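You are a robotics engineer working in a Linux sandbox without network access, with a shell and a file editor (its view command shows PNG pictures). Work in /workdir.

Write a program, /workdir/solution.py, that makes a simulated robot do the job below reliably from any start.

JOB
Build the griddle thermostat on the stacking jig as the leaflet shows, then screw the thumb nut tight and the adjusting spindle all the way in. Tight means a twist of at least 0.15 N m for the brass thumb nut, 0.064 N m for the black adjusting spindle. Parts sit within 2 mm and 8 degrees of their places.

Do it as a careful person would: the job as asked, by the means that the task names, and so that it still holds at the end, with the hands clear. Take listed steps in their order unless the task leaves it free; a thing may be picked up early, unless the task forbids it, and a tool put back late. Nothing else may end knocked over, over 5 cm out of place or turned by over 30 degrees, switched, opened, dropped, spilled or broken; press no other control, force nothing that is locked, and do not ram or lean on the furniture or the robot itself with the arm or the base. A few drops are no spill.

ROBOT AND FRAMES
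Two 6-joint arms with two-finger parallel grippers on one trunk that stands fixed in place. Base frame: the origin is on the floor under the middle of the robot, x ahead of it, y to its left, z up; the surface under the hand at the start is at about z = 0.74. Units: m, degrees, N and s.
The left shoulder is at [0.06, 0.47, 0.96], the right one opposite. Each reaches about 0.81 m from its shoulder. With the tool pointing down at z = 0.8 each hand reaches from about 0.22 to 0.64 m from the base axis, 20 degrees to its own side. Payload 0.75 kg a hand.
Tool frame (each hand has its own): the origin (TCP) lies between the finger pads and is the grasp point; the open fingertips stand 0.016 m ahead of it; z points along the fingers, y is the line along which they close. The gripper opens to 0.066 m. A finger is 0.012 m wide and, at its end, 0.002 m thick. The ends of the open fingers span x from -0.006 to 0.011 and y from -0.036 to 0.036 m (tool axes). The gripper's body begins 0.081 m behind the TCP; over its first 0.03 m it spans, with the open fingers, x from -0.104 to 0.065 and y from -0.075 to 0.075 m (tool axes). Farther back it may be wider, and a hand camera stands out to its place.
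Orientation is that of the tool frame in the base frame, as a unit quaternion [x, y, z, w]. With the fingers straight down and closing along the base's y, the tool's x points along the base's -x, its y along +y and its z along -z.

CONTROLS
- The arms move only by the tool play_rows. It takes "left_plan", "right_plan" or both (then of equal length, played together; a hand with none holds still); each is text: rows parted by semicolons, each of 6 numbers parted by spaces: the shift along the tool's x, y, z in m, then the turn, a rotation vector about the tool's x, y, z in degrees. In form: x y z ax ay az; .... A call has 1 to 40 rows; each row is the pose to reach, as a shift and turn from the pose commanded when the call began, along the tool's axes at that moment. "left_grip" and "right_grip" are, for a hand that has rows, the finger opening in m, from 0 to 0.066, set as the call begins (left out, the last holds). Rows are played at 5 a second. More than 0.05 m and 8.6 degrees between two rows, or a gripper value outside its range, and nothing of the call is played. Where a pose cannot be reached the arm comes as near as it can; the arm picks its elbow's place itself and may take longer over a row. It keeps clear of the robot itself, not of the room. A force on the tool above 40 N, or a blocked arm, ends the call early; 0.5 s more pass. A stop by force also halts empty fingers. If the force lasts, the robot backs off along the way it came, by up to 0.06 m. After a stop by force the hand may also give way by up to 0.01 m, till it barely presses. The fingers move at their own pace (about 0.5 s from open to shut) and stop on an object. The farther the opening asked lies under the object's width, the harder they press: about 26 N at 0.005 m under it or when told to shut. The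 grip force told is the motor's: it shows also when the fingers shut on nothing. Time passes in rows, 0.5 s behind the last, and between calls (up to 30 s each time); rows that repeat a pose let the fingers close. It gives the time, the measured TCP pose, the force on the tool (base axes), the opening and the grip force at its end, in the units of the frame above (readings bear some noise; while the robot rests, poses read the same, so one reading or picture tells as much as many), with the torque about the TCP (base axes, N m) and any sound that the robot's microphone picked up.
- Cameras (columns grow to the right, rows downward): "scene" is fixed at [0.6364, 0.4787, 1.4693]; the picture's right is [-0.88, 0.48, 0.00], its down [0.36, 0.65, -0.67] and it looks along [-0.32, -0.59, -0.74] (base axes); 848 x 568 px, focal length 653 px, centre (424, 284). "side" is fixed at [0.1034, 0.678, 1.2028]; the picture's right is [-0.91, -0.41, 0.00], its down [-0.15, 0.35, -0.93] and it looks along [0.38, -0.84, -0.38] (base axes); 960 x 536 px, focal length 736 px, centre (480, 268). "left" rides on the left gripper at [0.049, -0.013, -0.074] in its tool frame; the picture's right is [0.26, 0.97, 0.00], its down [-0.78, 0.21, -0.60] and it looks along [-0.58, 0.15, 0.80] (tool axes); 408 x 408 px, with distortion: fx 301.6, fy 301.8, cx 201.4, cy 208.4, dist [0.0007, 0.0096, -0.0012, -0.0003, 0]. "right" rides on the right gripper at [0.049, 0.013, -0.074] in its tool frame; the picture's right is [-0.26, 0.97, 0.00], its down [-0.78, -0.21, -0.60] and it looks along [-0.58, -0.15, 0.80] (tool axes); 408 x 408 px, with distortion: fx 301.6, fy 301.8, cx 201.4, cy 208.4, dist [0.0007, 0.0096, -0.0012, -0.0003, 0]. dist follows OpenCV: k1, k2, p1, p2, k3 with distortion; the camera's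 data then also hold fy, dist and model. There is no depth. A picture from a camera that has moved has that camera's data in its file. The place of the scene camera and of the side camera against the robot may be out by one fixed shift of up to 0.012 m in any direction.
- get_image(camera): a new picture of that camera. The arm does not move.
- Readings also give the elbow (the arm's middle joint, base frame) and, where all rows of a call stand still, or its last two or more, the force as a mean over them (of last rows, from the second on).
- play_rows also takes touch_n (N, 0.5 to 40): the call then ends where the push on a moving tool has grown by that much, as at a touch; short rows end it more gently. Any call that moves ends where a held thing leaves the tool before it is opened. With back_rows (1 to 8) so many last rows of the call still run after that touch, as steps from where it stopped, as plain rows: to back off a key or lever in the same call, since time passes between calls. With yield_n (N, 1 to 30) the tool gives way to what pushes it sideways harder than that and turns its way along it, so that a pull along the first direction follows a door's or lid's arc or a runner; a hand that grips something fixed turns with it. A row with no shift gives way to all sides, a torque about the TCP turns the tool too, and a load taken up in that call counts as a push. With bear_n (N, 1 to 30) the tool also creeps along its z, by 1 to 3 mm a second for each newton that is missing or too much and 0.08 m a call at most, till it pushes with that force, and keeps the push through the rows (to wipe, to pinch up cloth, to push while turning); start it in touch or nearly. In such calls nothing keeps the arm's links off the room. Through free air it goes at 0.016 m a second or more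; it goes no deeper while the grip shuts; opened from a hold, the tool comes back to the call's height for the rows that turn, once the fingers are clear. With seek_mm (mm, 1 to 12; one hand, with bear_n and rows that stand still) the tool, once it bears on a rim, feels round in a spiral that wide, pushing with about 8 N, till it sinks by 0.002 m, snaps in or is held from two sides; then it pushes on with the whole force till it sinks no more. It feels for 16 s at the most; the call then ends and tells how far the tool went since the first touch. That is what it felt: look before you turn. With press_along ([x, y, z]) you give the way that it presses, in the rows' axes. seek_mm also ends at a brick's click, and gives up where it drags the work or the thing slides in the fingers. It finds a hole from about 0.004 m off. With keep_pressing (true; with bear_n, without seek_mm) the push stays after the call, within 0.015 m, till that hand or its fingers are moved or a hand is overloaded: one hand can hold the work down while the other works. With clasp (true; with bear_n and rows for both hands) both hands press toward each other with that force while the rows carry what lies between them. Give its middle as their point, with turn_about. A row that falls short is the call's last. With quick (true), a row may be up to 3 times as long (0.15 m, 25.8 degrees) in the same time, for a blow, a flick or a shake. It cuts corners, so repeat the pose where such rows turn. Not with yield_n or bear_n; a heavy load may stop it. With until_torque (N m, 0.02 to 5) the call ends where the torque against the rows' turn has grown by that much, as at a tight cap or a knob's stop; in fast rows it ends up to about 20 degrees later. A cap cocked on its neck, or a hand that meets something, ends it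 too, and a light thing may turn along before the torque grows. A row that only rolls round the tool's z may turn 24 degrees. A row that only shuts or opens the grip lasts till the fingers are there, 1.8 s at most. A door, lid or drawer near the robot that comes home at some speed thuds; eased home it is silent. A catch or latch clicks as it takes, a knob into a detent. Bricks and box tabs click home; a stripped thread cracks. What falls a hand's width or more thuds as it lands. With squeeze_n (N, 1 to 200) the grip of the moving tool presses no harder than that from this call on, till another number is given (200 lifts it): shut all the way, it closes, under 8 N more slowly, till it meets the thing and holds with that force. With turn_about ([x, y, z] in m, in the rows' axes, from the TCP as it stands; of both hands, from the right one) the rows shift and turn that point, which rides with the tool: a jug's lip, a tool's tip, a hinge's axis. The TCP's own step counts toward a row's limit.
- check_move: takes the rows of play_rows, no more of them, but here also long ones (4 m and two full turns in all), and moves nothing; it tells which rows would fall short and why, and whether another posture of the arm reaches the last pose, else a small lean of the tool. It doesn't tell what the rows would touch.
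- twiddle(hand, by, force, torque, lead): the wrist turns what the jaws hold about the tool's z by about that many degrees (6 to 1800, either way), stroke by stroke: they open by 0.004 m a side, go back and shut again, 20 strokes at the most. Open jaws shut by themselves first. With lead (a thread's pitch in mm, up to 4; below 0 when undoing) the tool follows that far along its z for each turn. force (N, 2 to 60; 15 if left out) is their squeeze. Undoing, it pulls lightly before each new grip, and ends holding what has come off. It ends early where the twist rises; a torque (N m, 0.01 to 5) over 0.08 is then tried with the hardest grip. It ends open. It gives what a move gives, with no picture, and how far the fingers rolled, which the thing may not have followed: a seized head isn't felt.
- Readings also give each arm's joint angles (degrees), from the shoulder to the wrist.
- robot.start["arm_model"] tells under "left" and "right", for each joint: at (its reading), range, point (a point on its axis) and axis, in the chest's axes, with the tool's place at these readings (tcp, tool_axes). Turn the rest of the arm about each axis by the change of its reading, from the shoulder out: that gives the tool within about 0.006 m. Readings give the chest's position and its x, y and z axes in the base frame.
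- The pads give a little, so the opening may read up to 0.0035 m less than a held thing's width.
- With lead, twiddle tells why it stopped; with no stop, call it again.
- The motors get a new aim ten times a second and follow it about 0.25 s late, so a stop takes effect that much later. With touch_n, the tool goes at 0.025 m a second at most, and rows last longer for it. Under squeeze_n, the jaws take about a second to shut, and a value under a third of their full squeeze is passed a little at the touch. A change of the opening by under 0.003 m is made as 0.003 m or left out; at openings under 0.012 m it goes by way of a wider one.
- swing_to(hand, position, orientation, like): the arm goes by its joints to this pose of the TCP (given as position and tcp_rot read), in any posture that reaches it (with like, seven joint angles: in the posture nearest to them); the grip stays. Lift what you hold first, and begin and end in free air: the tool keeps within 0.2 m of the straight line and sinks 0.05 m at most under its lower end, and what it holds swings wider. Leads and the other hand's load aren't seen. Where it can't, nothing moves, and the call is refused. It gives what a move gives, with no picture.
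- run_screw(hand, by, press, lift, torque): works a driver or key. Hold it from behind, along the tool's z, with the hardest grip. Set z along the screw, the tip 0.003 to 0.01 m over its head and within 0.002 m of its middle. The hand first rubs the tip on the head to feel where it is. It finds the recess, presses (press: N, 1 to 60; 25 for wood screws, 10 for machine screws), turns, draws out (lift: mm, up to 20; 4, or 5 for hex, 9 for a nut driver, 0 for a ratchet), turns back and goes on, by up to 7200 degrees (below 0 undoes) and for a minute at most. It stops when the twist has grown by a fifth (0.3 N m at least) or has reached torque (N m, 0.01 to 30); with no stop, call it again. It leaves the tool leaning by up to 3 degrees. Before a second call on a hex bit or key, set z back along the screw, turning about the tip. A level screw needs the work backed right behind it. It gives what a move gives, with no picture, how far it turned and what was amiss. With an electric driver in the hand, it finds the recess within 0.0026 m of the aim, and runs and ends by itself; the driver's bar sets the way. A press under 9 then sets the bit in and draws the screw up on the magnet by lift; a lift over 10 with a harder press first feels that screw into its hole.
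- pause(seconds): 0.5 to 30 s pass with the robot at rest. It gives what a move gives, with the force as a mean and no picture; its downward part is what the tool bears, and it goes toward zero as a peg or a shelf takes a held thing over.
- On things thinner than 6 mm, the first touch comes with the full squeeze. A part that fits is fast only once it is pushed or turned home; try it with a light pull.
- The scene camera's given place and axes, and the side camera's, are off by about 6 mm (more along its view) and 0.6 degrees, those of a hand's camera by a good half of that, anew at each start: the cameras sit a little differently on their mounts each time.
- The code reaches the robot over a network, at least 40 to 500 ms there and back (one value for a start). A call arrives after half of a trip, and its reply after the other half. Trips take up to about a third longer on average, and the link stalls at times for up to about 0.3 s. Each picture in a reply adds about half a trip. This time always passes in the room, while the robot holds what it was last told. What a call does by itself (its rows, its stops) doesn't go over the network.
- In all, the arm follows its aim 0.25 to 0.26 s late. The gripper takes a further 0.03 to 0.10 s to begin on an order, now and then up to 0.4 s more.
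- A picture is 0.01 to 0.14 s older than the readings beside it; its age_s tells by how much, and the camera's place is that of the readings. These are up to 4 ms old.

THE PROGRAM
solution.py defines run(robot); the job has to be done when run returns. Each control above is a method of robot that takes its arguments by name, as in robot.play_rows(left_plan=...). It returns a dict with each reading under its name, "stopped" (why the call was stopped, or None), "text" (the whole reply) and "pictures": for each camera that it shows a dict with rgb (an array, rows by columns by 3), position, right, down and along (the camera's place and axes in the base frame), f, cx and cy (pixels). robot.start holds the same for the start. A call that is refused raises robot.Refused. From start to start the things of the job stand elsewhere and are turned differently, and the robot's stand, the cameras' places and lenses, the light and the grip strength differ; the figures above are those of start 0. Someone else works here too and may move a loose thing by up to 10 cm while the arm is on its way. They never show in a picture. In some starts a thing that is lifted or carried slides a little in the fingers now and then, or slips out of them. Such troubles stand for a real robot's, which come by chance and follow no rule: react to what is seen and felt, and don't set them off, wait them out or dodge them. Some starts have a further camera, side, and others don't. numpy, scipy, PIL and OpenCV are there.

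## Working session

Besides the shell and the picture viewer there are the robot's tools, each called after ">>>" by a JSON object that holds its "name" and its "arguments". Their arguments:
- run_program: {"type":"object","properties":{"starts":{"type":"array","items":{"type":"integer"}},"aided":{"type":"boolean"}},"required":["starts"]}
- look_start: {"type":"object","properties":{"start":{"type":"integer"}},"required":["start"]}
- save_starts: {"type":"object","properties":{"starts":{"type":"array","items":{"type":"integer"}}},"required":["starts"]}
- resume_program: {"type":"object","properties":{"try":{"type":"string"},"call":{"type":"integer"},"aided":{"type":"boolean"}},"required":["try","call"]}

Start 0 reads:
t: 0.0
left_position: [0.326, 0.1358, 0.994]
left_tcp_rot: [0.002, 1.0, 0.009, -0.008]
left_ft_force: [-0.4, 0.5, 0.0]
left_torque: [0.05, 0.01, -0.06]
left_opening: 0.066
left_gripper_force: 0.1
left_joint angles: [51.4, 14.9, 0.0, 83.0, 0.1, 83.5, 51.2]
left_elbow: [0.1439, 0.3651, 1.2351]
right_position: [0.3766, -0.1788, 0.992]
right_tcp_rot: [-0.003, 1.0, -0.007, -0.008]
right_ft_force: [0.0, 0.3, -0.7]
right_torque: [-0.01, -0.03, 0.0]
right_opening: 0.066
right_gripper_force: 0.1
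right_joint angles: [42.6, 15.5, 0.0, 82.5, 0.0, 83.3, 42.3]
right_elbow: [0.1608, -0.377, 1.2329]
chest position: [-0.0001, -0.0003, 0.9601]
chest axes: [[1.0, -0.0002, 0.0], [0.0002, 1.0, 0.0], [0.0, 0.0, 1.0]]
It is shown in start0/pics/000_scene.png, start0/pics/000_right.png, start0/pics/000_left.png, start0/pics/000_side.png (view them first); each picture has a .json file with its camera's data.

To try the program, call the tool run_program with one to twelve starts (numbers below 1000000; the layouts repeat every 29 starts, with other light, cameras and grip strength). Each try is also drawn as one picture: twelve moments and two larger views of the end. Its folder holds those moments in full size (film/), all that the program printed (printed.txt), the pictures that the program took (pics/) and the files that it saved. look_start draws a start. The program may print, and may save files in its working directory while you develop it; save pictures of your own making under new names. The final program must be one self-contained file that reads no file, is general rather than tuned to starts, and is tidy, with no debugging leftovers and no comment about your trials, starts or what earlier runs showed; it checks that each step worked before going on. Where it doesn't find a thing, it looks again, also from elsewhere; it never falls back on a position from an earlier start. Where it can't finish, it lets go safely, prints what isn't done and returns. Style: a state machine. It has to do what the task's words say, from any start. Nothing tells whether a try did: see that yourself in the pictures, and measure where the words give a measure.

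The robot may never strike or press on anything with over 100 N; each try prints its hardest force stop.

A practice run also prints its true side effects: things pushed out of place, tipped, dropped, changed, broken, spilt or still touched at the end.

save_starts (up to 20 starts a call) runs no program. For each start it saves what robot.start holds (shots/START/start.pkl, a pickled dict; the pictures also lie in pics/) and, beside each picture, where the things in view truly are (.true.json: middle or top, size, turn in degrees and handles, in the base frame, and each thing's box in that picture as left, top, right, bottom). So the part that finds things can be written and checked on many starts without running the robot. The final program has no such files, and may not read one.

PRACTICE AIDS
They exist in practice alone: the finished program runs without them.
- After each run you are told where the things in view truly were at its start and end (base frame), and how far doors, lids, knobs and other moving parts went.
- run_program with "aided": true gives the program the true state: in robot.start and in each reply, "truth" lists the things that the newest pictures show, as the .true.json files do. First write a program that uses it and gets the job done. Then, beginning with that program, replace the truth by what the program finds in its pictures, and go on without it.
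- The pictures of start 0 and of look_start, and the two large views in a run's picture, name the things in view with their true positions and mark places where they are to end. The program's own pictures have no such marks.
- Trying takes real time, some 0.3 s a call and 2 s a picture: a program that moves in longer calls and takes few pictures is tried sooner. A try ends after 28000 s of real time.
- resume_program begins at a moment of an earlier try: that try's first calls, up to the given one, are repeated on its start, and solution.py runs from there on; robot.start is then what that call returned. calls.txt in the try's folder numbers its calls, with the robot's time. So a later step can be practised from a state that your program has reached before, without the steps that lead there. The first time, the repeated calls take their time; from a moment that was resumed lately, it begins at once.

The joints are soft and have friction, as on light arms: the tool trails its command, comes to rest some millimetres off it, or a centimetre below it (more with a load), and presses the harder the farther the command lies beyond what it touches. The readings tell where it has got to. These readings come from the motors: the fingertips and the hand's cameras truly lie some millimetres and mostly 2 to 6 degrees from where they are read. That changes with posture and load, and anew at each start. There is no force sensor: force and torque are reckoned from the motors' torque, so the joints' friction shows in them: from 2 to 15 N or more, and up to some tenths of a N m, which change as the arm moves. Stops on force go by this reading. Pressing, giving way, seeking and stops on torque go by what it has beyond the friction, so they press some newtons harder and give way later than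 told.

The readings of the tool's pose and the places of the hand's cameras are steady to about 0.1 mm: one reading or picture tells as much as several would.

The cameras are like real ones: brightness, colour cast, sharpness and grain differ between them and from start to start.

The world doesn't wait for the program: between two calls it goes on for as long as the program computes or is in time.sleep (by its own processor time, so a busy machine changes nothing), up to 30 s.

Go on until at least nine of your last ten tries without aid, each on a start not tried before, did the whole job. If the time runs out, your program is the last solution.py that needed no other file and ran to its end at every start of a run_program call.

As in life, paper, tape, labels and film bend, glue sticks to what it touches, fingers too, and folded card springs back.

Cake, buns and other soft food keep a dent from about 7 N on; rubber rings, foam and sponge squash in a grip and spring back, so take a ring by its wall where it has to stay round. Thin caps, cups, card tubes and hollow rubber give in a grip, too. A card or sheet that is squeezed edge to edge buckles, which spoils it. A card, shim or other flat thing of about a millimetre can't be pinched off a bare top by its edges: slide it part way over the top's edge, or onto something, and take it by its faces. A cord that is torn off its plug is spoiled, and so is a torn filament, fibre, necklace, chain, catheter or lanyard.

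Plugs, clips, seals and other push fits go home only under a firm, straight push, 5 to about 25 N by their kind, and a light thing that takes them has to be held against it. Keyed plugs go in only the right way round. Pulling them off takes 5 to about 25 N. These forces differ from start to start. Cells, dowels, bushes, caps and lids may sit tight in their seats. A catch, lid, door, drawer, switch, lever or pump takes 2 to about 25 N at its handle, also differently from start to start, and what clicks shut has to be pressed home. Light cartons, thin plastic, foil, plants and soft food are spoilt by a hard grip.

```bash
cd /workdir; ls -laR . | head -50; cat start0/pics/*.json; nproc; free -g; python3 -c "import cv2, scipy, numpy; print(cv2.__version__, scipy.__version__, numpy.__version__)"; pip list 2>/dev/null
```

```text
.:
total 16
drwxr-xr-x  4 agent agent 4096 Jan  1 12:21 .
drwxr-xr-x 22 root  root  4096 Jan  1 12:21 ..
drwxr-xr-x  2 agent agent 4096 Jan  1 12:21 pics
drwxr-xr-x  3 agent agent 4096 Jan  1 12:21 start0

./pics:
total 8
drwxr-xr-x 2 agent agent 4096 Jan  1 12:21 .
drwxr-xr-x 4 agent agent 4096 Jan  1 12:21 ..

./start0:
total 12
drwxr-xr-x 3 agent agent 4096 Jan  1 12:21 .
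drwxr-xr-x 4 agent agent 4096 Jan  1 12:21 ..
drwxr-xr-x 2 agent agent 4096 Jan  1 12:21 pics

./start0/pics:
total 1968
drwxr-xr-x 2 agent agent   4096 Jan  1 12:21 .
drwxr-xr-x 3 agent agent   4096 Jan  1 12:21 ..
-rw-r--r-- 1 agent agent    276 Jan  1  1970 000_left.json
-rw-r--r-- 1 agent agent 231528 Jan  1  1970 000_left.png
-rw-r--r-- 1 agent agent    279 Jan  1  1970 000_right.json
-rw-r--r-- 1 agent agent 223164 Jan  1  1970 000_right.png
-rw-r--r-- 1 agent agent    198 Jan  1  1970 000_scene.json
-rw-r--r-- 1 agent agent 740729 Jan  1  1970 000_scene.png
-rw-r--r-- 1 agent agent    198 Jan  1  1970 000_side.json
-rw-r--r-- 1 agent agent 787391 Jan  1  1970 000_side.png
{"position": [0.2783, 0.1226, 1.0685], "right": [-0.2526, 0.9673, 0.0201], "down": [0.7848, 0.1927, 0.589], "along": [0.5659, 0.1646, -0.8079], "f": 301.6, "cx": 201.4, "cy": 208.4, "fy": 301.8, "dist": [0.0007, 0.0096, -0.0012, -0.0003, 0], "model": "radial", "age_s": 0.111}{"position": [0.3282, -0.1646, 1.0661], "right": [0.2522, 0.9675, -0.0176], "down": [0.7851, -0.194, 0.5882], "along": [0.5657, -0.1622, -0.8085], "f": 301.6, "cx": 201.4, "cy": 208.4, "fy": 301.8, "dist": [0.0007, 0.0096, -0.0012, -0.0003, 0], "model": "radial", "age_s": 0.117}{"position": [0.6364, 0.4787, 1.4693], "right": [-0.8781, 0.4785, 0.0], "down": [0.3557, 0.6528, -0.6688], "along": [-0.3201, -0.5873, -0.7434], "f": 653.0, "cx": 424.0, "cy": 284.0, "age_s": 0.102}{"position": [0.1034, 0.678, 1.2028], "right": [-0.9131, -0.4077, 0.0], "down": [-0.1547, 0.3465, -0.9252], "along": [0.3772, -0.8448, -0.3795], "f": 736.3, "cx": 480.0, "cy": 268.0, "age_s": 0.108}2
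               total        used        free      shared  buff/cache   available
Mem:               3           0           3           0           0           3
Swap:              0           0           0
4.12.0 1.16.1 2.3.5
```

View /workdir/start0/pics/000_scene.png

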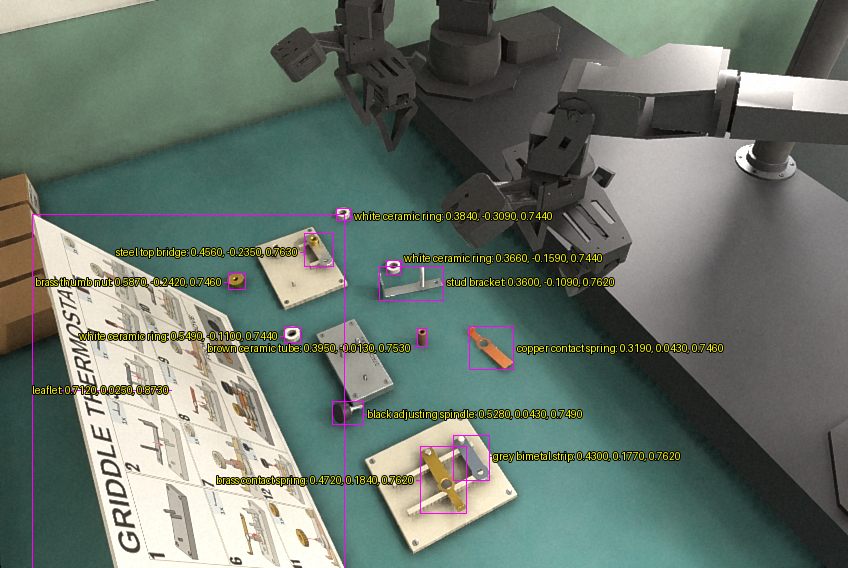

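View /workdir/start0/pics/000_right.png

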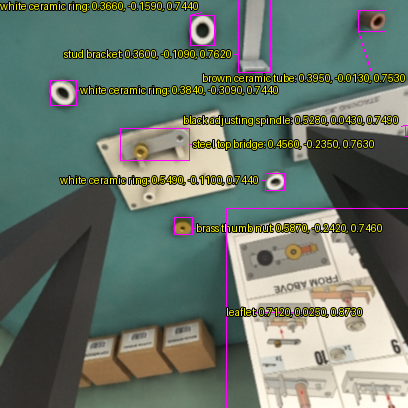

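View /workdir/start0/pics/000_left.png

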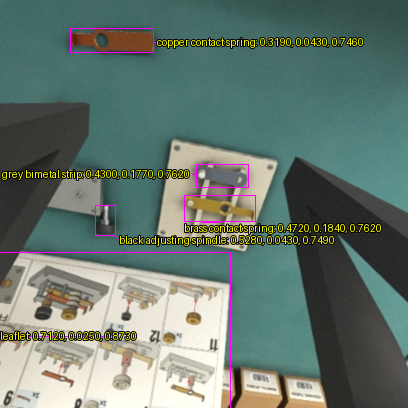

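View /workdir/start0/pics/000_side.png

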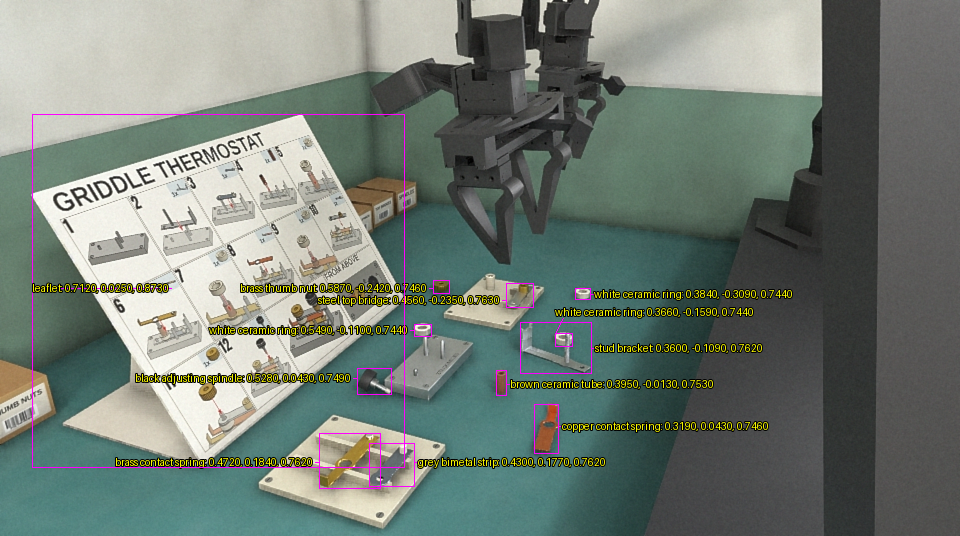

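>>> {"name": "save_starts", "arguments": {"starts": [0,1,2,3,4,5,6,7,8,9,10,11,12,13,14,15,16,17,18,19]}}

```text
shots/0: start.pkl, pics/000_scene.true.json, pics/000_right.true.json, pics/000_left.true.json, pics/000_side.true.json
shots/1: start.pkl, pics/000_scene.true.json, pics/000_right.true.json, pics/000_left.true.json, pics/000_side.true.json
shots/2: start.pkl, pics/000_scene.true.json, pics/000_right.true.json, pics/000_left.true.json, pics/000_side.true.json
shots/3: start.pkl, pics/000_scene.true.json, pics/000_right.true.json, pics/000_left.true.json, pics/000_side.true.json
shots/4: start.pkl, pics/000_scene.true.json, pics/000_right.true.json, pics/000_left.true.json, pics/000_side.true.json
shots/5: start.pkl, pics/000_scene.true.json, pics/000_right.true.json, pics/000_left.true.json, pics/000_side.true.json
shots/6: start.pkl, pics/000_scene.true.json, pics/000_right.true.json, pics/000_left.true.json, pics/000_side.true.json
shots/7: start.pkl, pics/000_scene.true.json, pics/000_right.true.json, pics/000_left.true.json, pics/000_side.true.json
shots/8: start.pkl, pics/000_scene.true.json, pics/000_right.true.json, pics/000_left.true.json, pics/000_side.true.json
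shots/9: start.pkl, pics/000_scene.true.json, pics/000_right.true.json, pics/000_left.true.json, pics/000_side.true.json
shots/10: start.pkl, pics/000_scene.true.json, pics/000_right.true.json, pics/000_left.true.json, pics/000_side.true.json
shots/11: start.pkl, pics/000_scene.true.json, pics/000_right.true.json, pics/000_left.true.json, pics/000_side.true.json
shots/12: start.pkl, pics/000_scene.true.json, pics/000_right.true.json, pics/000_left.true.json, pics/000_side.true.json
shots/13: start.pkl, pics/000_scene.true.json, pics/000_right.true.json, pics/000_left.true.json, pics/000_side.true.json
shots/14: start.pkl, pics/000_scene.true.json, pics/000_right.true.json, pics/000_left.true.json, pics/000_side.true.json
shots/15: start.pkl, pics/000_scene.true.json, pics/000_right.true.json, pics/000_left.true.json, pics/000_side.true.json
shots/16: start.pkl, pics/000_scene.true.json, pics/000_right.true.json, pics/000_left.true.json, pics/000_side.true.json
shots/17: start.pkl, pics/000_scene.true.json, pics/000_right.true.json, pics/000_left.true.json, pics/000_side.true.json
shots/18: start.pkl, pics/000_scene.true.json, pics/000_right.true.json, pics/000_left.true.json, pics/000_side.true.json
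shots/19: start.pkl, pics/000_scene.true.json, pics/000_right.true.json, pics/000_left.true.json, pics/000_side.true.json
```

```bash
cd /workdir; ls -R shots | head -40; cat shots/0/pics/*scene*.true.json
```

```text
shots:
0
1
10
11
12
13
14
15
16
17
18
19
2
3
4
5
6
7
8
9

shots/0:
pics
start.pkl

shots/0/pics:
000_left.json
000_left.png
000_left.true.json
000_right.json
000_right.png
000_right.true.json
000_scene.json
000_scene.png
000_scene.true.json
000_side.json
000_side.png
000_side.true.json

{"time_s": 0.0, "things": [{"name": "stud bracket", "centre": [0.36, -0.109, 0.762], "size": [0.092, 0.024, 0.044], "yaw": -14.0, "tilt": 0, "foot_top_z": [0.74, 0.784], "box": [379, 266, 443, 300]}, {"name": "grey bimetal strip", "centre": [0.43, 0.177, 0.762], "size": [0.06, 0.019, 0.009], "yaw": -90.0, "tilt": 0, "foot_top_z": [0.757, 0.766], "box": [453, 435, 489, 480]}, {"name": "brown ceramic tube", "centre": [0.395, -0.013, 0.753], "size": [0.012, 0.011, 0.026], "yaw": -175.0, "tilt": 0, "foot_top_z": [0.74, 0.766], "box": [417, 328, 426, 346]}, {"name": "white ceramic ring", "centre": [0.549, -0.11, 0.744], "size": [0.022, 0.021, 0.008], "yaw": 30.0, "tilt": 0, "foot_top_z": [0.74, 0.748], "box": [284, 327, 300, 342]}, {"name": "brass contact spring", "centre": [0.472, 0.184, 0.762], "size": [0.085, 0.019, 0.011], "yaw": -90.0, "tilt": 0, "foot_top_z": [0.757, 0.768], "box": [420, 446, 466, 513]}, {"name": "white ceramic ring", "centre": [0.366, -0.159, 0.744], "size": [0.022, 0.021, 0.008], "yaw": 169.0, "tilt": 0, "foot_top_z": [0.74, 0.748], "box": [386, 260, 400, 274]}, {"name": "copper contact spring", "centre": [0.319, 0.043, 0.746], "size": [0.076, 0.019, 0.015], "yaw": 100.0, "tilt": 3, "foot_top_z": [0.736, 0.755], "box": [469, 326, 513, 369]}, {"name": "white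 ceramic ring", "centre": [0.384, -0.309, 0.744], "size": [0.022, 0.021, 0.008], "yaw": -8.0, "tilt": 0, "foot_top_z": [0.74, 0.748], "box": [336, 208, 350, 220]}, {"name": "steel top bridge", "centre": [0.456, -0.235, 0.763], "size": [0.076, 0.019, 0.012], "yaw": -88.0, "tilt": 0, "foot_top_z": [0.757, 0.769], "box": [304, 233, 333, 266]}, {"name": "brass thumb nut", "centre": [0.587, -0.242, 0.746], "size": [0.024, 0.023, 0.013], "yaw": -34.0, "tilt": 0, "foot_top_z": [0.74, 0.753], "box": [228, 273, 245, 289]}, {"name": "black adjusting spindle", "centre": [0.528, 0.043, 0.749], "size": [0.026, 0.025, 0.036], "yaw": 97.0, "tilt": 67, "foot_top_z": [0.73, 0.767], "box": [332, 401, 363, 424]}, {"name": "leaflet", "centre": [0.712, 0.025, 0.873], "size": [0.42, 0.193, 0.265], "yaw": -89.0, "tilt": 0, "foot_top_z": [0.74, 1.005], "box": [32, 214, 344, 568]}]}
```

>>> {"name": "save_starts", "arguments": {"starts": [20,21,22,23,24,25,26,27,28,29,30,31,32,33,34,35,36,37,38,39]}}

```text
shots/20: start.pkl, pics/000_scene.true.json, pics/000_right.true.json, pics/000_left.true.json, pics/000_side.true.json
shots/21: start.pkl, pics/000_scene.true.json, pics/000_right.true.json, pics/000_left.true.json, pics/000_side.true.json
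shots/22: start.pkl, pics/000_scene.true.json, pics/000_right.true.json, pics/000_left.true.json, pics/000_side.true.json
shots/23: start.pkl, pics/000_scene.true.json, pics/000_right.true.json, pics/000_left.true.json, pics/000_side.true.json
shots/24: start.pkl, pics/000_scene.true.json, pics/000_right.true.json, pics/000_left.true.json, pics/000_side.true.json
shots/25: start.pkl, pics/000_scene.true.json, pics/000_right.true.json, pics/000_left.true.json, pics/000_side.true.json
shots/26: start.pkl, pics/000_scene.true.json, pics/000_right.true.json, pics/000_left.true.json, pics/000_side.true.json
shots/27: start.pkl, pics/000_scene.true.json, pics/000_right.true.json, pics/000_left.true.json, pics/000_side.true.json
shots/28: start.pkl, pics/000_scene.true.json, pics/000_right.true.json, pics/000_left.true.json, pics/000_side.true.json
shots/29: start.pkl, pics/000_scene.true.json, pics/000_right.true.json, pics/000_left.true.json, pics/000_side.true.json
shots/30: start.pkl, pics/000_scene.true.json, pics/000_right.true.json, pics/000_left.true.json, pics/000_side.true.json
shots/31: start.pkl, pics/000_scene.true.json, pics/000_right.true.json, pics/000_left.true.json, pics/000_side.true.json
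shots/32: start.pkl, pics/000_scene.true.json, pics/000_right.true.json, pics/000_left.true.json, pics/000_side.true.json
shots/33: start.pkl, pics/000_scene.true.json, pics/000_right.true.json, pics/000_left.true.json, pics/000_side.true.json
shots/34: start.pkl, pics/000_scene.true.json, pics/000_right.true.json, pics/000_left.true.json, pics/000_side.true.json
shots/35: start.pkl, pics/000_scene.true.json, pics/000_right.true.json, pics/000_left.true.json, pics/000_side.true.json
shots/36: start.pkl, pics/000_scene.true.json, pics/000_right.true.json, pics/000_left.true.json, pics/000_side.true.json
shots/37: start.pkl, pics/000_scene.true.json, pics/000_right.true.json, pics/000_left.true.json, pics/000_side.true.json
shots/38: start.pkl, pics/000_scene.true.json, pics/000_right.true.json, pics/000_left.true.json, pics/000_side.true.json
shots/39: start.pkl, pics/000_scene.true.json, pics/000_right.true.json, pics/000_left.true.json, pics/000_side.true.json
```

```bash
cd /workdir; cat > /tmp/a.py <<'E'
import pickle, numpy as np
s=pickle.load(open('shots/0/start.pkl','rb'))
for k,v in s.items():
    if k=='pictures':
        for c,p in v.items():
            print(c,{a:(b.shape if a=='rgb' else b) for a,b in p.items()})
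    else: print(k,':',v)
E
python3 /tmp/a.py
```

```text
stopped : None
text : t: 0.0
left_position: [0.326, 0.1358, 0.994]
left_tcp_rot: [0.002, 1.0, 0.009, -0.008]
left_ft_force: [-0.4, 0.5, 0.0]
left_torque: [0.05, 0.01, -0.06]
left_opening: 0.066
left_gripper_force: 0.1
left_joint angles: [51.4, 14.9, 0.0, 83.0, 0.1, 83.5, 51.2]
left_elbow: [0.1439, 0.3651, 1.2351]
right_position: [0.3766, -0.1788, 0.992]
right_tcp_rot: [-0.003, 1.0, -0.007, -0.008]
right_ft_force: [0.0, 0.3, -0.7]
right_torque: [-0.01, -0.03, 0.0]
right_opening: 0.066
right_gripper_force: 0.1
right_joint angles: [42.6, 15.5, 0.0, 82.5, 0.0, 83.3, 42.3]
right_elbow: [0.1608, -0.377, 1.2329]
chest position: [-0.0001, -0.0003, 0.9601]
chest axes: [[1.0, -0.0002, 0.0], [0.0002, 1.0, 0.0], [0.0, 0.0, 1.0]]
t : 0.0
left_position : [0.326, 0.1358, 0.994]
left_tcp_rot : [0.002, 1.0, 0.009, -0.008]
left_ft_force : [-0.4, 0.5, 0.0]
left_torque : [0.05, 0.01, -0.06]
left_opening : 0.066
left_gripper_force : 0.1
left_joint angles : [51.4, 14.9, 0.0, 83.0, 0.1, 83.5, 51.2]
left_elbow : [0.1439, 0.3651, 1.2351]
right_position : [0.3766, -0.1788, 0.992]
right_tcp_rot : [-0.003, 1.0, -0.007, -0.008]
right_ft_force : [0.0, 0.3, -0.7]
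right_torque : [-0.01, -0.03, 0.0]
right_opening : 0.066
right_gripper_force : 0.1
right_joint angles : [42.6, 15.5, 0.0, 82.5, 0.0, 83.3, 42.3]
right_elbow : [0.1608, -0.377, 1.2329]
chest position : [-0.0001, -0.0003, 0.9601]
chest axes : [[1.0, -0.0002, 0.0], [0.0002, 1.0, 0.0], [0.0, 0.0, 1.0]]
scene {'position': array([0.6364, 0.4787, 1.4693]), 'right': array([-0.8781,  0.4785,  0.    ]), 'down': array([ 0.3557,  0.6528, -0.6688]), 'along': array([-0.3201, -0.5873, -0.7434]), 'f': 653.0, 'cx': 424.0, 'cy': 284.0, 'age_s': 0.102, 'rgb': (568, 848, 3)}
right {'position': array([ 0.3282, -0.1646,  1.0661]), 'right': array([ 0.2522,  0.9675, -0.0176]), 'down': array([ 0.7851, -0.194 ,  0.5882]), 'along': array([ 0.5657, -0.1622, -0.8085]), 'f': 301.6, 'cx': 201.4, 'cy': 208.4, 'fy': 301.8, 'dist': array([ 0.0007,  0.0096, -0.0012, -0.0003,  0.    ]), 'model': 'radial', 'age_s': 0.117, 'rgb': (408, 408, 3)}
left {'position': array([0.2783, 0.1226, 1.0685]), 'right': array([-0.2526,  0.9673,  0.0201]), 'down': array([0.7848, 0.1927, 0.589 ]), 'along': array([ 0.5659,  0.1646, -0.8079]), 'f': 301.6, 'cx': 201.4, 'cy': 208.4, 'fy': 301.8, 'dist': array([ 0.0007,  0.0096, -0.0012, -0.0003,  0.    ]), 'model': 'radial', 'age_s': 0.111, 'rgb': (408, 408, 3)}
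side {'position': array([0.1034, 0.678 , 1.2028]), 'right': array([-0.9131, -0.4077,  0.    ]), 'down': array([-0.1547,  0.3465, -0.9252]), 'along': array([ 0.3772, -0.8448, -0.3795]), 'f': 736.3, 'cx': 480.0, 'cy': 268.0, 'age_s': 0.108, 'rgb': (536, 960, 3)}
arm_model : {'left': {'at': [51.44, 14.86, 0.0, 82.96, 0.1, 83.51, 51.22], 'range': [[-175.0, 175.0], [-104.0, 70.0], [0.0, 0.0], [2.0, 178.0], [-175.0, 175.0], [-105.0, 126.0], [-175.0, 175.0]], 'point': [[0.06, 0.47, -0.048], [0.06, 0.47, 0.0], [0.06, 0.47, 0.0], [0.1438, 0.3648, 0.2747], [0.2673, 0.2099, 0.2475], [0.3291, 0.1324, 0.2339], [0.3274, 0.1342, 0.1292]], 'axis': [[0.0, 0.0, -1.0], [0.782, 0.6233, 0.0], [0.0, 0.0, 0.0], [0.782, 0.6233, 0.0], [-0.6175, 0.7747, 0.136], [0.7819, 0.6235, -0.0016], [0.0157, -0.0171, 0.9997]], 'slides': [False, False, False, False, False, False, False], 'tcp': [0.326, 0.1358, 0.0342], 'tool_axes': [[-0.9999, 0.0028, 0.015], [0.003, 0.9999, 0.017], [-0.0149, 0.0171, -0.9997]]}, 'right': {'at': [42.63, 15.49, 0.0, 82.47, 0.01, 83.27, 42.32], 'range': [[-175.0, 175.0], [-104.0, 70.0], [0.0, 0.0], [2.0, 178.0], [-175.0, 175.0], [-105.0, 126.0], [-175.0, 175.0]], 'point': [[0.06, -0.47, -0.0481], [0.06, -0.47, 0.0], [0.06, -0.47, 0.0], [0.1612, -0.3769, 0.2732], [0.3069, -0.2427, 0.2455], [0.3798, -0.1756, 0.2316], [0.3781, -0.1771, 0.1269]], 'axis': [[0.0, 0.0, 1.0], [-0.6773, 0.7357, 0.0], [0.0, 0.0, 0.0], [-0.6773, 0.7357, 0.0], [0.7286, 0.6708, -0.1386], [-0.6773, 0.7357, 0.0002], [-0.016, -0.0144, -0.9998]], 'slides': [False, False, False, False, False, False, False], 'tcp': [0.3766, -0.1785, 0.0319], 'tool_axes': [[-0.9999, -0.0046, 0.0153], [-0.0048, 0.9999, -0.0144], [-0.0152, -0.0144, -0.9998]]}}
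```

View /workdir/shots/0/pics/000_side.png

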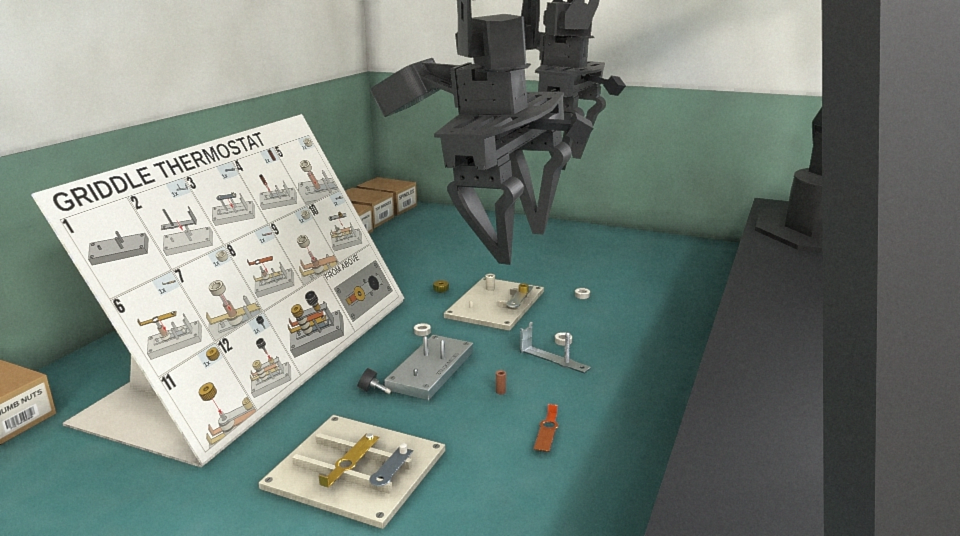

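```bash
cd /workdir; mkdir -p v; cat > /tmp/a.py <<'E'
import pickle, numpy as np, cv2, json, os
for g in range(3):
    ims=[]
    for i in range(g*6,g*6+6):
        s=pickle.load(open(f'shots/{i}/start.pkl','rb'))
        im=s['pictures']['scene']['rgb']
        im=cv2.resize(im,(848,568)); cv2.putText(im,str(i),(10,30),0,1,(255,0,0),2)
        ims.append(im)
    m=np.vstack([np.hstack(ims[k*2:k*2+2]) for k in range(3)])
    cv2.imwrite(f'v/m{g}.png',m[...,::-1])
for i in range(40):
    s=pickle.load(open(f'shots/{i}/start.pkl','rb'))
    print(i,[(c,p['rgb'].shape[:2],round(p['f'])) for c,p in s['pictures'].items()], s['pictures']['scene']['position'], s['left_position'], s['right_position'], s['chest position'])
E
python3 /tmp/a.py
```

```text
0 [('scene', (568, 848), 653), ('right', (408, 408), 302), ('left', (408, 408), 302), ('side', (536, 960), 736)] [0.6364 0.4787 1.4693] [0.326, 0.1358, 0.994] [0.3766, -0.1788, 0.992] [-0.0001, -0.0003, 0.9601]
1 [('scene', (568, 848), 729), ('right', (408, 408), 302), ('left', (408, 408), 302), ('side', (536, 960), 736)] [0.7242 0.458  1.4452] [0.374, 0.1853, 1.0135] [0.3311, -0.1227, 1.0424] [-0.0001, -0.0, 0.9601]
2 [('scene', (568, 848), 566), ('right', (408, 408), 302), ('left', (408, 408), 302), ('side', (536, 960), 736)] [ 0.7531 -0.3944  1.6375] [0.34, 0.0962, 0.9818] [0.3662, -0.2603, 0.9969] [-0.0001, -0.0001, 0.96]
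3 [('scene', (568, 848), 668), ('right', (408, 408), 302), ('left', (408, 408), 302), ('side', (536, 960), 736)] [0.5896 0.45   1.4543] [0.2802, 0.0734, 1.0866] [0.3582, -0.2646, 0.991] [-0.0001, 0.0001, 0.9601]
4 [('scene', (568, 848), 780), ('right', (408, 408), 302), ('left', (408, 408), 302), ('side', (536, 960), 736)] [0.8087 0.6096 1.7547] [0.349, 0.0506, 0.9598] [0.4357, -0.345, 1.0555] [0.0, -0.0001, 0.9601]
5 [('scene', (568, 848), 655), ('right', (408, 408), 302), ('left', (408, 408), 302), ('side', (536, 960), 736)] [0.7804 0.4081 1.4996] [0.3729, 0.1867, 0.9851] [0.305, -0.179, 1.0633] [-0.0, -0.0001, 0.9599]
6 [('scene', (568, 848), 637), ('right', (408, 408), 302), ('left', (408, 408), 302), ('side', (536, 960), 736)] [0.3452 0.4811 1.4588] [0.2832, 0.0583, 1.0392] [0.3786, -0.3388, 1.0202] [0.0, 0.0, 0.9601]
7 [('scene', (568, 848), 780), ('right', (408, 408), 302), ('left', (408, 408), 302), ('side', (536, 960), 736)] [-0.0603  0.5637  1.8138] [0.3514, -0.0038, 0.9584] [0.3075, -0.3534, 0.9876] [0.0, -0.0002, 0.96]
8 [('scene', (568, 848), 752), ('right', (408, 408), 302), ('left', (408, 408), 302), ('side', (536, 960), 736)] [0.6539 0.5773 1.4291] [0.3306, 0.1255, 1.0478] [0.3272, -0.1338, 1.019] [-0.0, -0.0, 0.9599]
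9 [('scene', (568, 848), 724), ('right', (408, 408), 302), ('left', (408, 408), 302), ('side', (536, 960), 736)] [0.2807 0.6232 1.3362] [0.3476, 0.0566, 0.982] [0.356, -0.2638, 1.0814] [-0.0, -0.0, 0.96]
10 [('scene', (568, 848), 709), ('right', (408, 408), 302), ('left', (408, 408), 302), ('side', (536, 960), 708)] [ 0.8079 -0.5104  1.4928] [0.3473, 0.0591, 0.9599] [0.3154, -0.1604, 1.0868] [0.0, -0.0, 0.9599]
11 [('scene', (568, 848), 621), ('right', (408, 408), 302), ('left', (408, 408), 302), ('side', (536, 960), 736)] [0.7363 0.3145 1.5383] [0.3257, 0.1371, 0.9914] [0.3702, -0.1925, 0.9986] [-0.0002, 0.0, 0.96]
12 [('scene', (568, 848), 646), ('right', (408, 408), 302), ('left', (408, 408), 302), ('side', (536, 960), 736)] [0.5185 0.4924 1.4668] [0.317, 0.1579, 1.0233] [0.3163, -0.1575, 1.0359] [-0.0, -0.0001, 0.96]
13 [('scene', (568, 848), 693), ('right', (408, 408), 302), ('left', (408, 408), 302), ('side', (536, 960), 736)] [0.7789 0.457  1.4957] [0.3172, 0.1574, 1.0248] [0.3337, -0.1126, 1.0415] [0.0001, -0.0001, 0.96]
14 [('scene', (568, 848), 661), ('right', (408, 408), 302), ('left', (408, 408), 302), ('side', (536, 960), 736)] [0.7855 0.2145 1.5655] [0.3468, 0.0665, 1.0041] [0.3073, -0.175, 1.0801] [0.0001, -0.0001, 0.96]
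15 [('scene', (568, 848), 668), ('right', (408, 408), 302), ('left', (408, 408), 302), ('side', (536, 960), 736)] [0.6164 0.5227 1.3227] [0.3514, 0.0218, 0.9593] [0.4061, -0.3818, 1.0269] [-0.0, 0.0, 0.96]
16 [('scene', (568, 848), 780), ('right', (408, 408), 302), ('left', (408, 408), 302), ('side', (536, 960), 736)] [0.112  0.6136 1.3238] [0.2816, 0.0675, 1.0492] [0.3128, -0.1645, 1.0744] [-0.0001, -0.0002, 0.9602]
17 [('scene', (568, 848), 780), ('right', (408, 408), 302), ('left', (408, 408), 302), ('side', (536, 960), 736)] [0.0967 0.8651 1.529 ] [0.2855, 0.0458, 1.0589] [0.4127, -0.3446, 0.9963] [0.0001, 0.0001, 0.9601]
18 [('scene', (568, 848), 780), ('right', (408, 408), 302), ('left', (408, 408), 302), ('side', (536, 960), 736)] [0.5512 1.0791 1.9235] [0.3291, 0.1307, 1.0393] [0.3498, -0.2298, 1.074] [0.0001, 0.0001, 0.96]
19 [('scene', (568, 848), 673), ('right', (408, 408), 302), ('left', (408, 408), 302), ('side', (536, 960), 634)] [0.7202 0.4597 1.3775] [0.3771, 0.179, 0.9976] [0.3156, -0.1593, 1.0413] [-0.0001, -0.0001, 0.96]
20 [('scene', (568, 848), 780), ('right', (408, 408), 302), ('left', (408, 408), 302), ('side', (536, 960), 736)] [0.211  0.8272 1.4993] [0.342, 0.0864, 0.9868] [0.3552, -0.2198, 0.994] [-0.0001, -0.0, 0.9599]
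21 [('scene', (568, 848), 707), ('right', (408, 408), 302), ('left', (408, 408), 302), ('side', (536, 960), 736)] [ 0.6906 -0.4885  1.5017] [0.3378, 0.1032, 0.9918] [0.3279, -0.1301, 0.9832] [0.0001, 0.0001, 0.96]
22 [('scene', (568, 848), 780), ('right', (408, 408), 302), ('left', (408, 408), 302), ('side', (536, 960), 736)] [0.7853 0.6417 1.7632] [0.348, 0.057, 0.9604] [0.3358, -0.2477, 1.0327] [0.0001, -0.0001, 0.96]
23 [('scene', (568, 848), 645), ('right', (408, 408), 302), ('left', (408, 408), 302), ('side', (536, 960), 736)] [0.8802 0.4958 1.4313] [0.3763, 0.182, 0.9973] [0.2772, -0.0812, 1.0801] [0.0002, -0.0001, 0.96]
24 [('scene', (568, 848), 709), ('right', (408, 408), 302), ('left', (408, 408), 302), ('side', (536, 960), 736)] [0.8181 0.4262 1.4346] [0.3185, 0.1536, 1.039] [0.3204, -0.1478, 1.0079] [0.0001, 0.0001, 0.96]
25 [('scene', (568, 848), 743), ('right', (408, 408), 302), ('left', (408, 408), 302), ('side', (536, 960), 736)] [0.2299 0.6272 1.3099] [0.3412, 0.0907, 1.0179] [0.3339, -0.2517, 1.0717] [0.0001, 0.0, 0.96]
26 [('scene', (568, 848), 780), ('right', (408, 408), 302), ('left', (408, 408), 302), ('side', (536, 960), 736)] [0.7897 0.618  1.7413] [0.351, 0.0296, 0.9594] [0.3837, -0.3944, 0.9953] [0.0, 0.0, 0.96]
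27 [('scene', (568, 848), 780), ('right', (408, 408), 302), ('left', (408, 408), 302), ('side', (536, 960), 723)] [1.2000e-03 8.4810e-01 1.5795e+00] [0.2738, 0.096, 1.0769] [0.3797, -0.1717, 0.9851] [-0.0, 0.0, 0.96]
28 [('scene', (568, 848), 780), ('right', (408, 408), 302), ('left', (408, 408), 302), ('side', (536, 960), 736)] [0.7988 0.7057 1.6483] [0.3422, 0.0892, 1.0412] [0.3688, -0.1962, 1.0368] [0.0002, -0.0, 0.96]
29 [('scene', (568, 848), 599), ('right', (408, 408), 302), ('left', (408, 408), 302), ('side', (536, 960), 736)] [ 0.7747 -0.2782  1.5722] [0.3742, 0.1844, 1.013] [0.3301, -0.124, 1.0092] [0.0, -0.0, 0.96]
30 [('scene', (568, 848), 591), ('right', (408, 408), 302), ('left', (408, 408), 302), ('side', (536, 960), 736)] [ 0.8126 -0.1501  1.5757] [0.3261, 0.1352, 0.9985] [0.3294, -0.1272, 1.048] [-0.0, -0.0, 0.9601]
31 [('scene', (568, 848), 780), ('right', (408, 408), 302), ('left', (408, 408), 302), ('side', (536, 960), 736)] [0.3113 0.6874 1.3983] [0.2723, 0.0992, 1.0539] [0.3005, -0.1859, 1.0778] [0.0001, 0.0001, 0.9599]
32 [('scene', (568, 848), 615), ('right', (408, 408), 302), ('left', (408, 408), 302), ('side', (536, 960), 736)] [0.7282 0.2333 1.5695] [0.348, 0.0593, 1.02] [0.4322, -0.3021, 0.9887] [-0.0001, -0.0, 0.9601]
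33 [('scene', (568, 848), 582), ('right', (408, 408), 302), ('left', (408, 408), 302), ('side', (536, 960), 684)] [ 0.8025 -0.3856  1.522 ] [0.3364, 0.1102, 1.0182] [0.4254, -0.2358, 0.9984] [-0.0001, -0.0002, 0.96]
34 [('scene', (568, 848), 780), ('right', (408, 408), 302), ('left', (408, 408), 302), ('side', (536, 960), 736)] [0.1339 0.5811 1.3199] [0.2765, 0.0832, 1.0495] [0.3635, -0.2058, 1.029] [-0.0, -0.0001, 0.9601]
35 [('scene', (568, 848), 654), ('right', (408, 408), 302), ('left', (408, 408), 302), ('side', (536, 960), 736)] [0.353  0.4195 1.5202] [0.281, 0.0689, 1.0455] [0.4214, -0.3207, 1.0471] [-0.0001, 0.0002, 0.96]
36 [('scene', (568, 848), 754), ('right', (408, 408), 302), ('left', (408, 408), 302), ('side', (536, 960), 736)] [-0.2385  0.3536  1.3447] [0.2872, -0.017, 1.0039] [0.3177, -0.3248, 0.9997] [-0.0001, 0.0, 0.9601]
37 [('scene', (568, 848), 568), ('right', (408, 408), 302), ('left', (408, 408), 302), ('side', (536, 960), 736)] [ 0.7536 -0.5052  1.576 ] [0.3356, 0.1102, 1.0196] [0.3752, -0.1831, 0.9826] [-0.0001, 0.0001, 0.9599]
38 [('scene', (568, 848), 655), ('right', (408, 408), 302), ('left', (408, 408), 302), ('side', (536, 960), 736)] [0.6099 0.5407 1.4007] [0.3399, 0.0946, 0.9998] [0.4371, -0.3036, 0.9928] [-0.0001, 0.0001, 0.96]
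39 [('scene', (568, 848), 702), ('right', (408, 408), 302), ('left', (408, 408), 302), ('side', (536, 960), 736)] [0.7729 0.4444 1.358 ] [0.3433, 0.0813, 1.0175] [0.3603, -0.2112, 0.9917] [-0.0001, -0.0002, 0.96]
```

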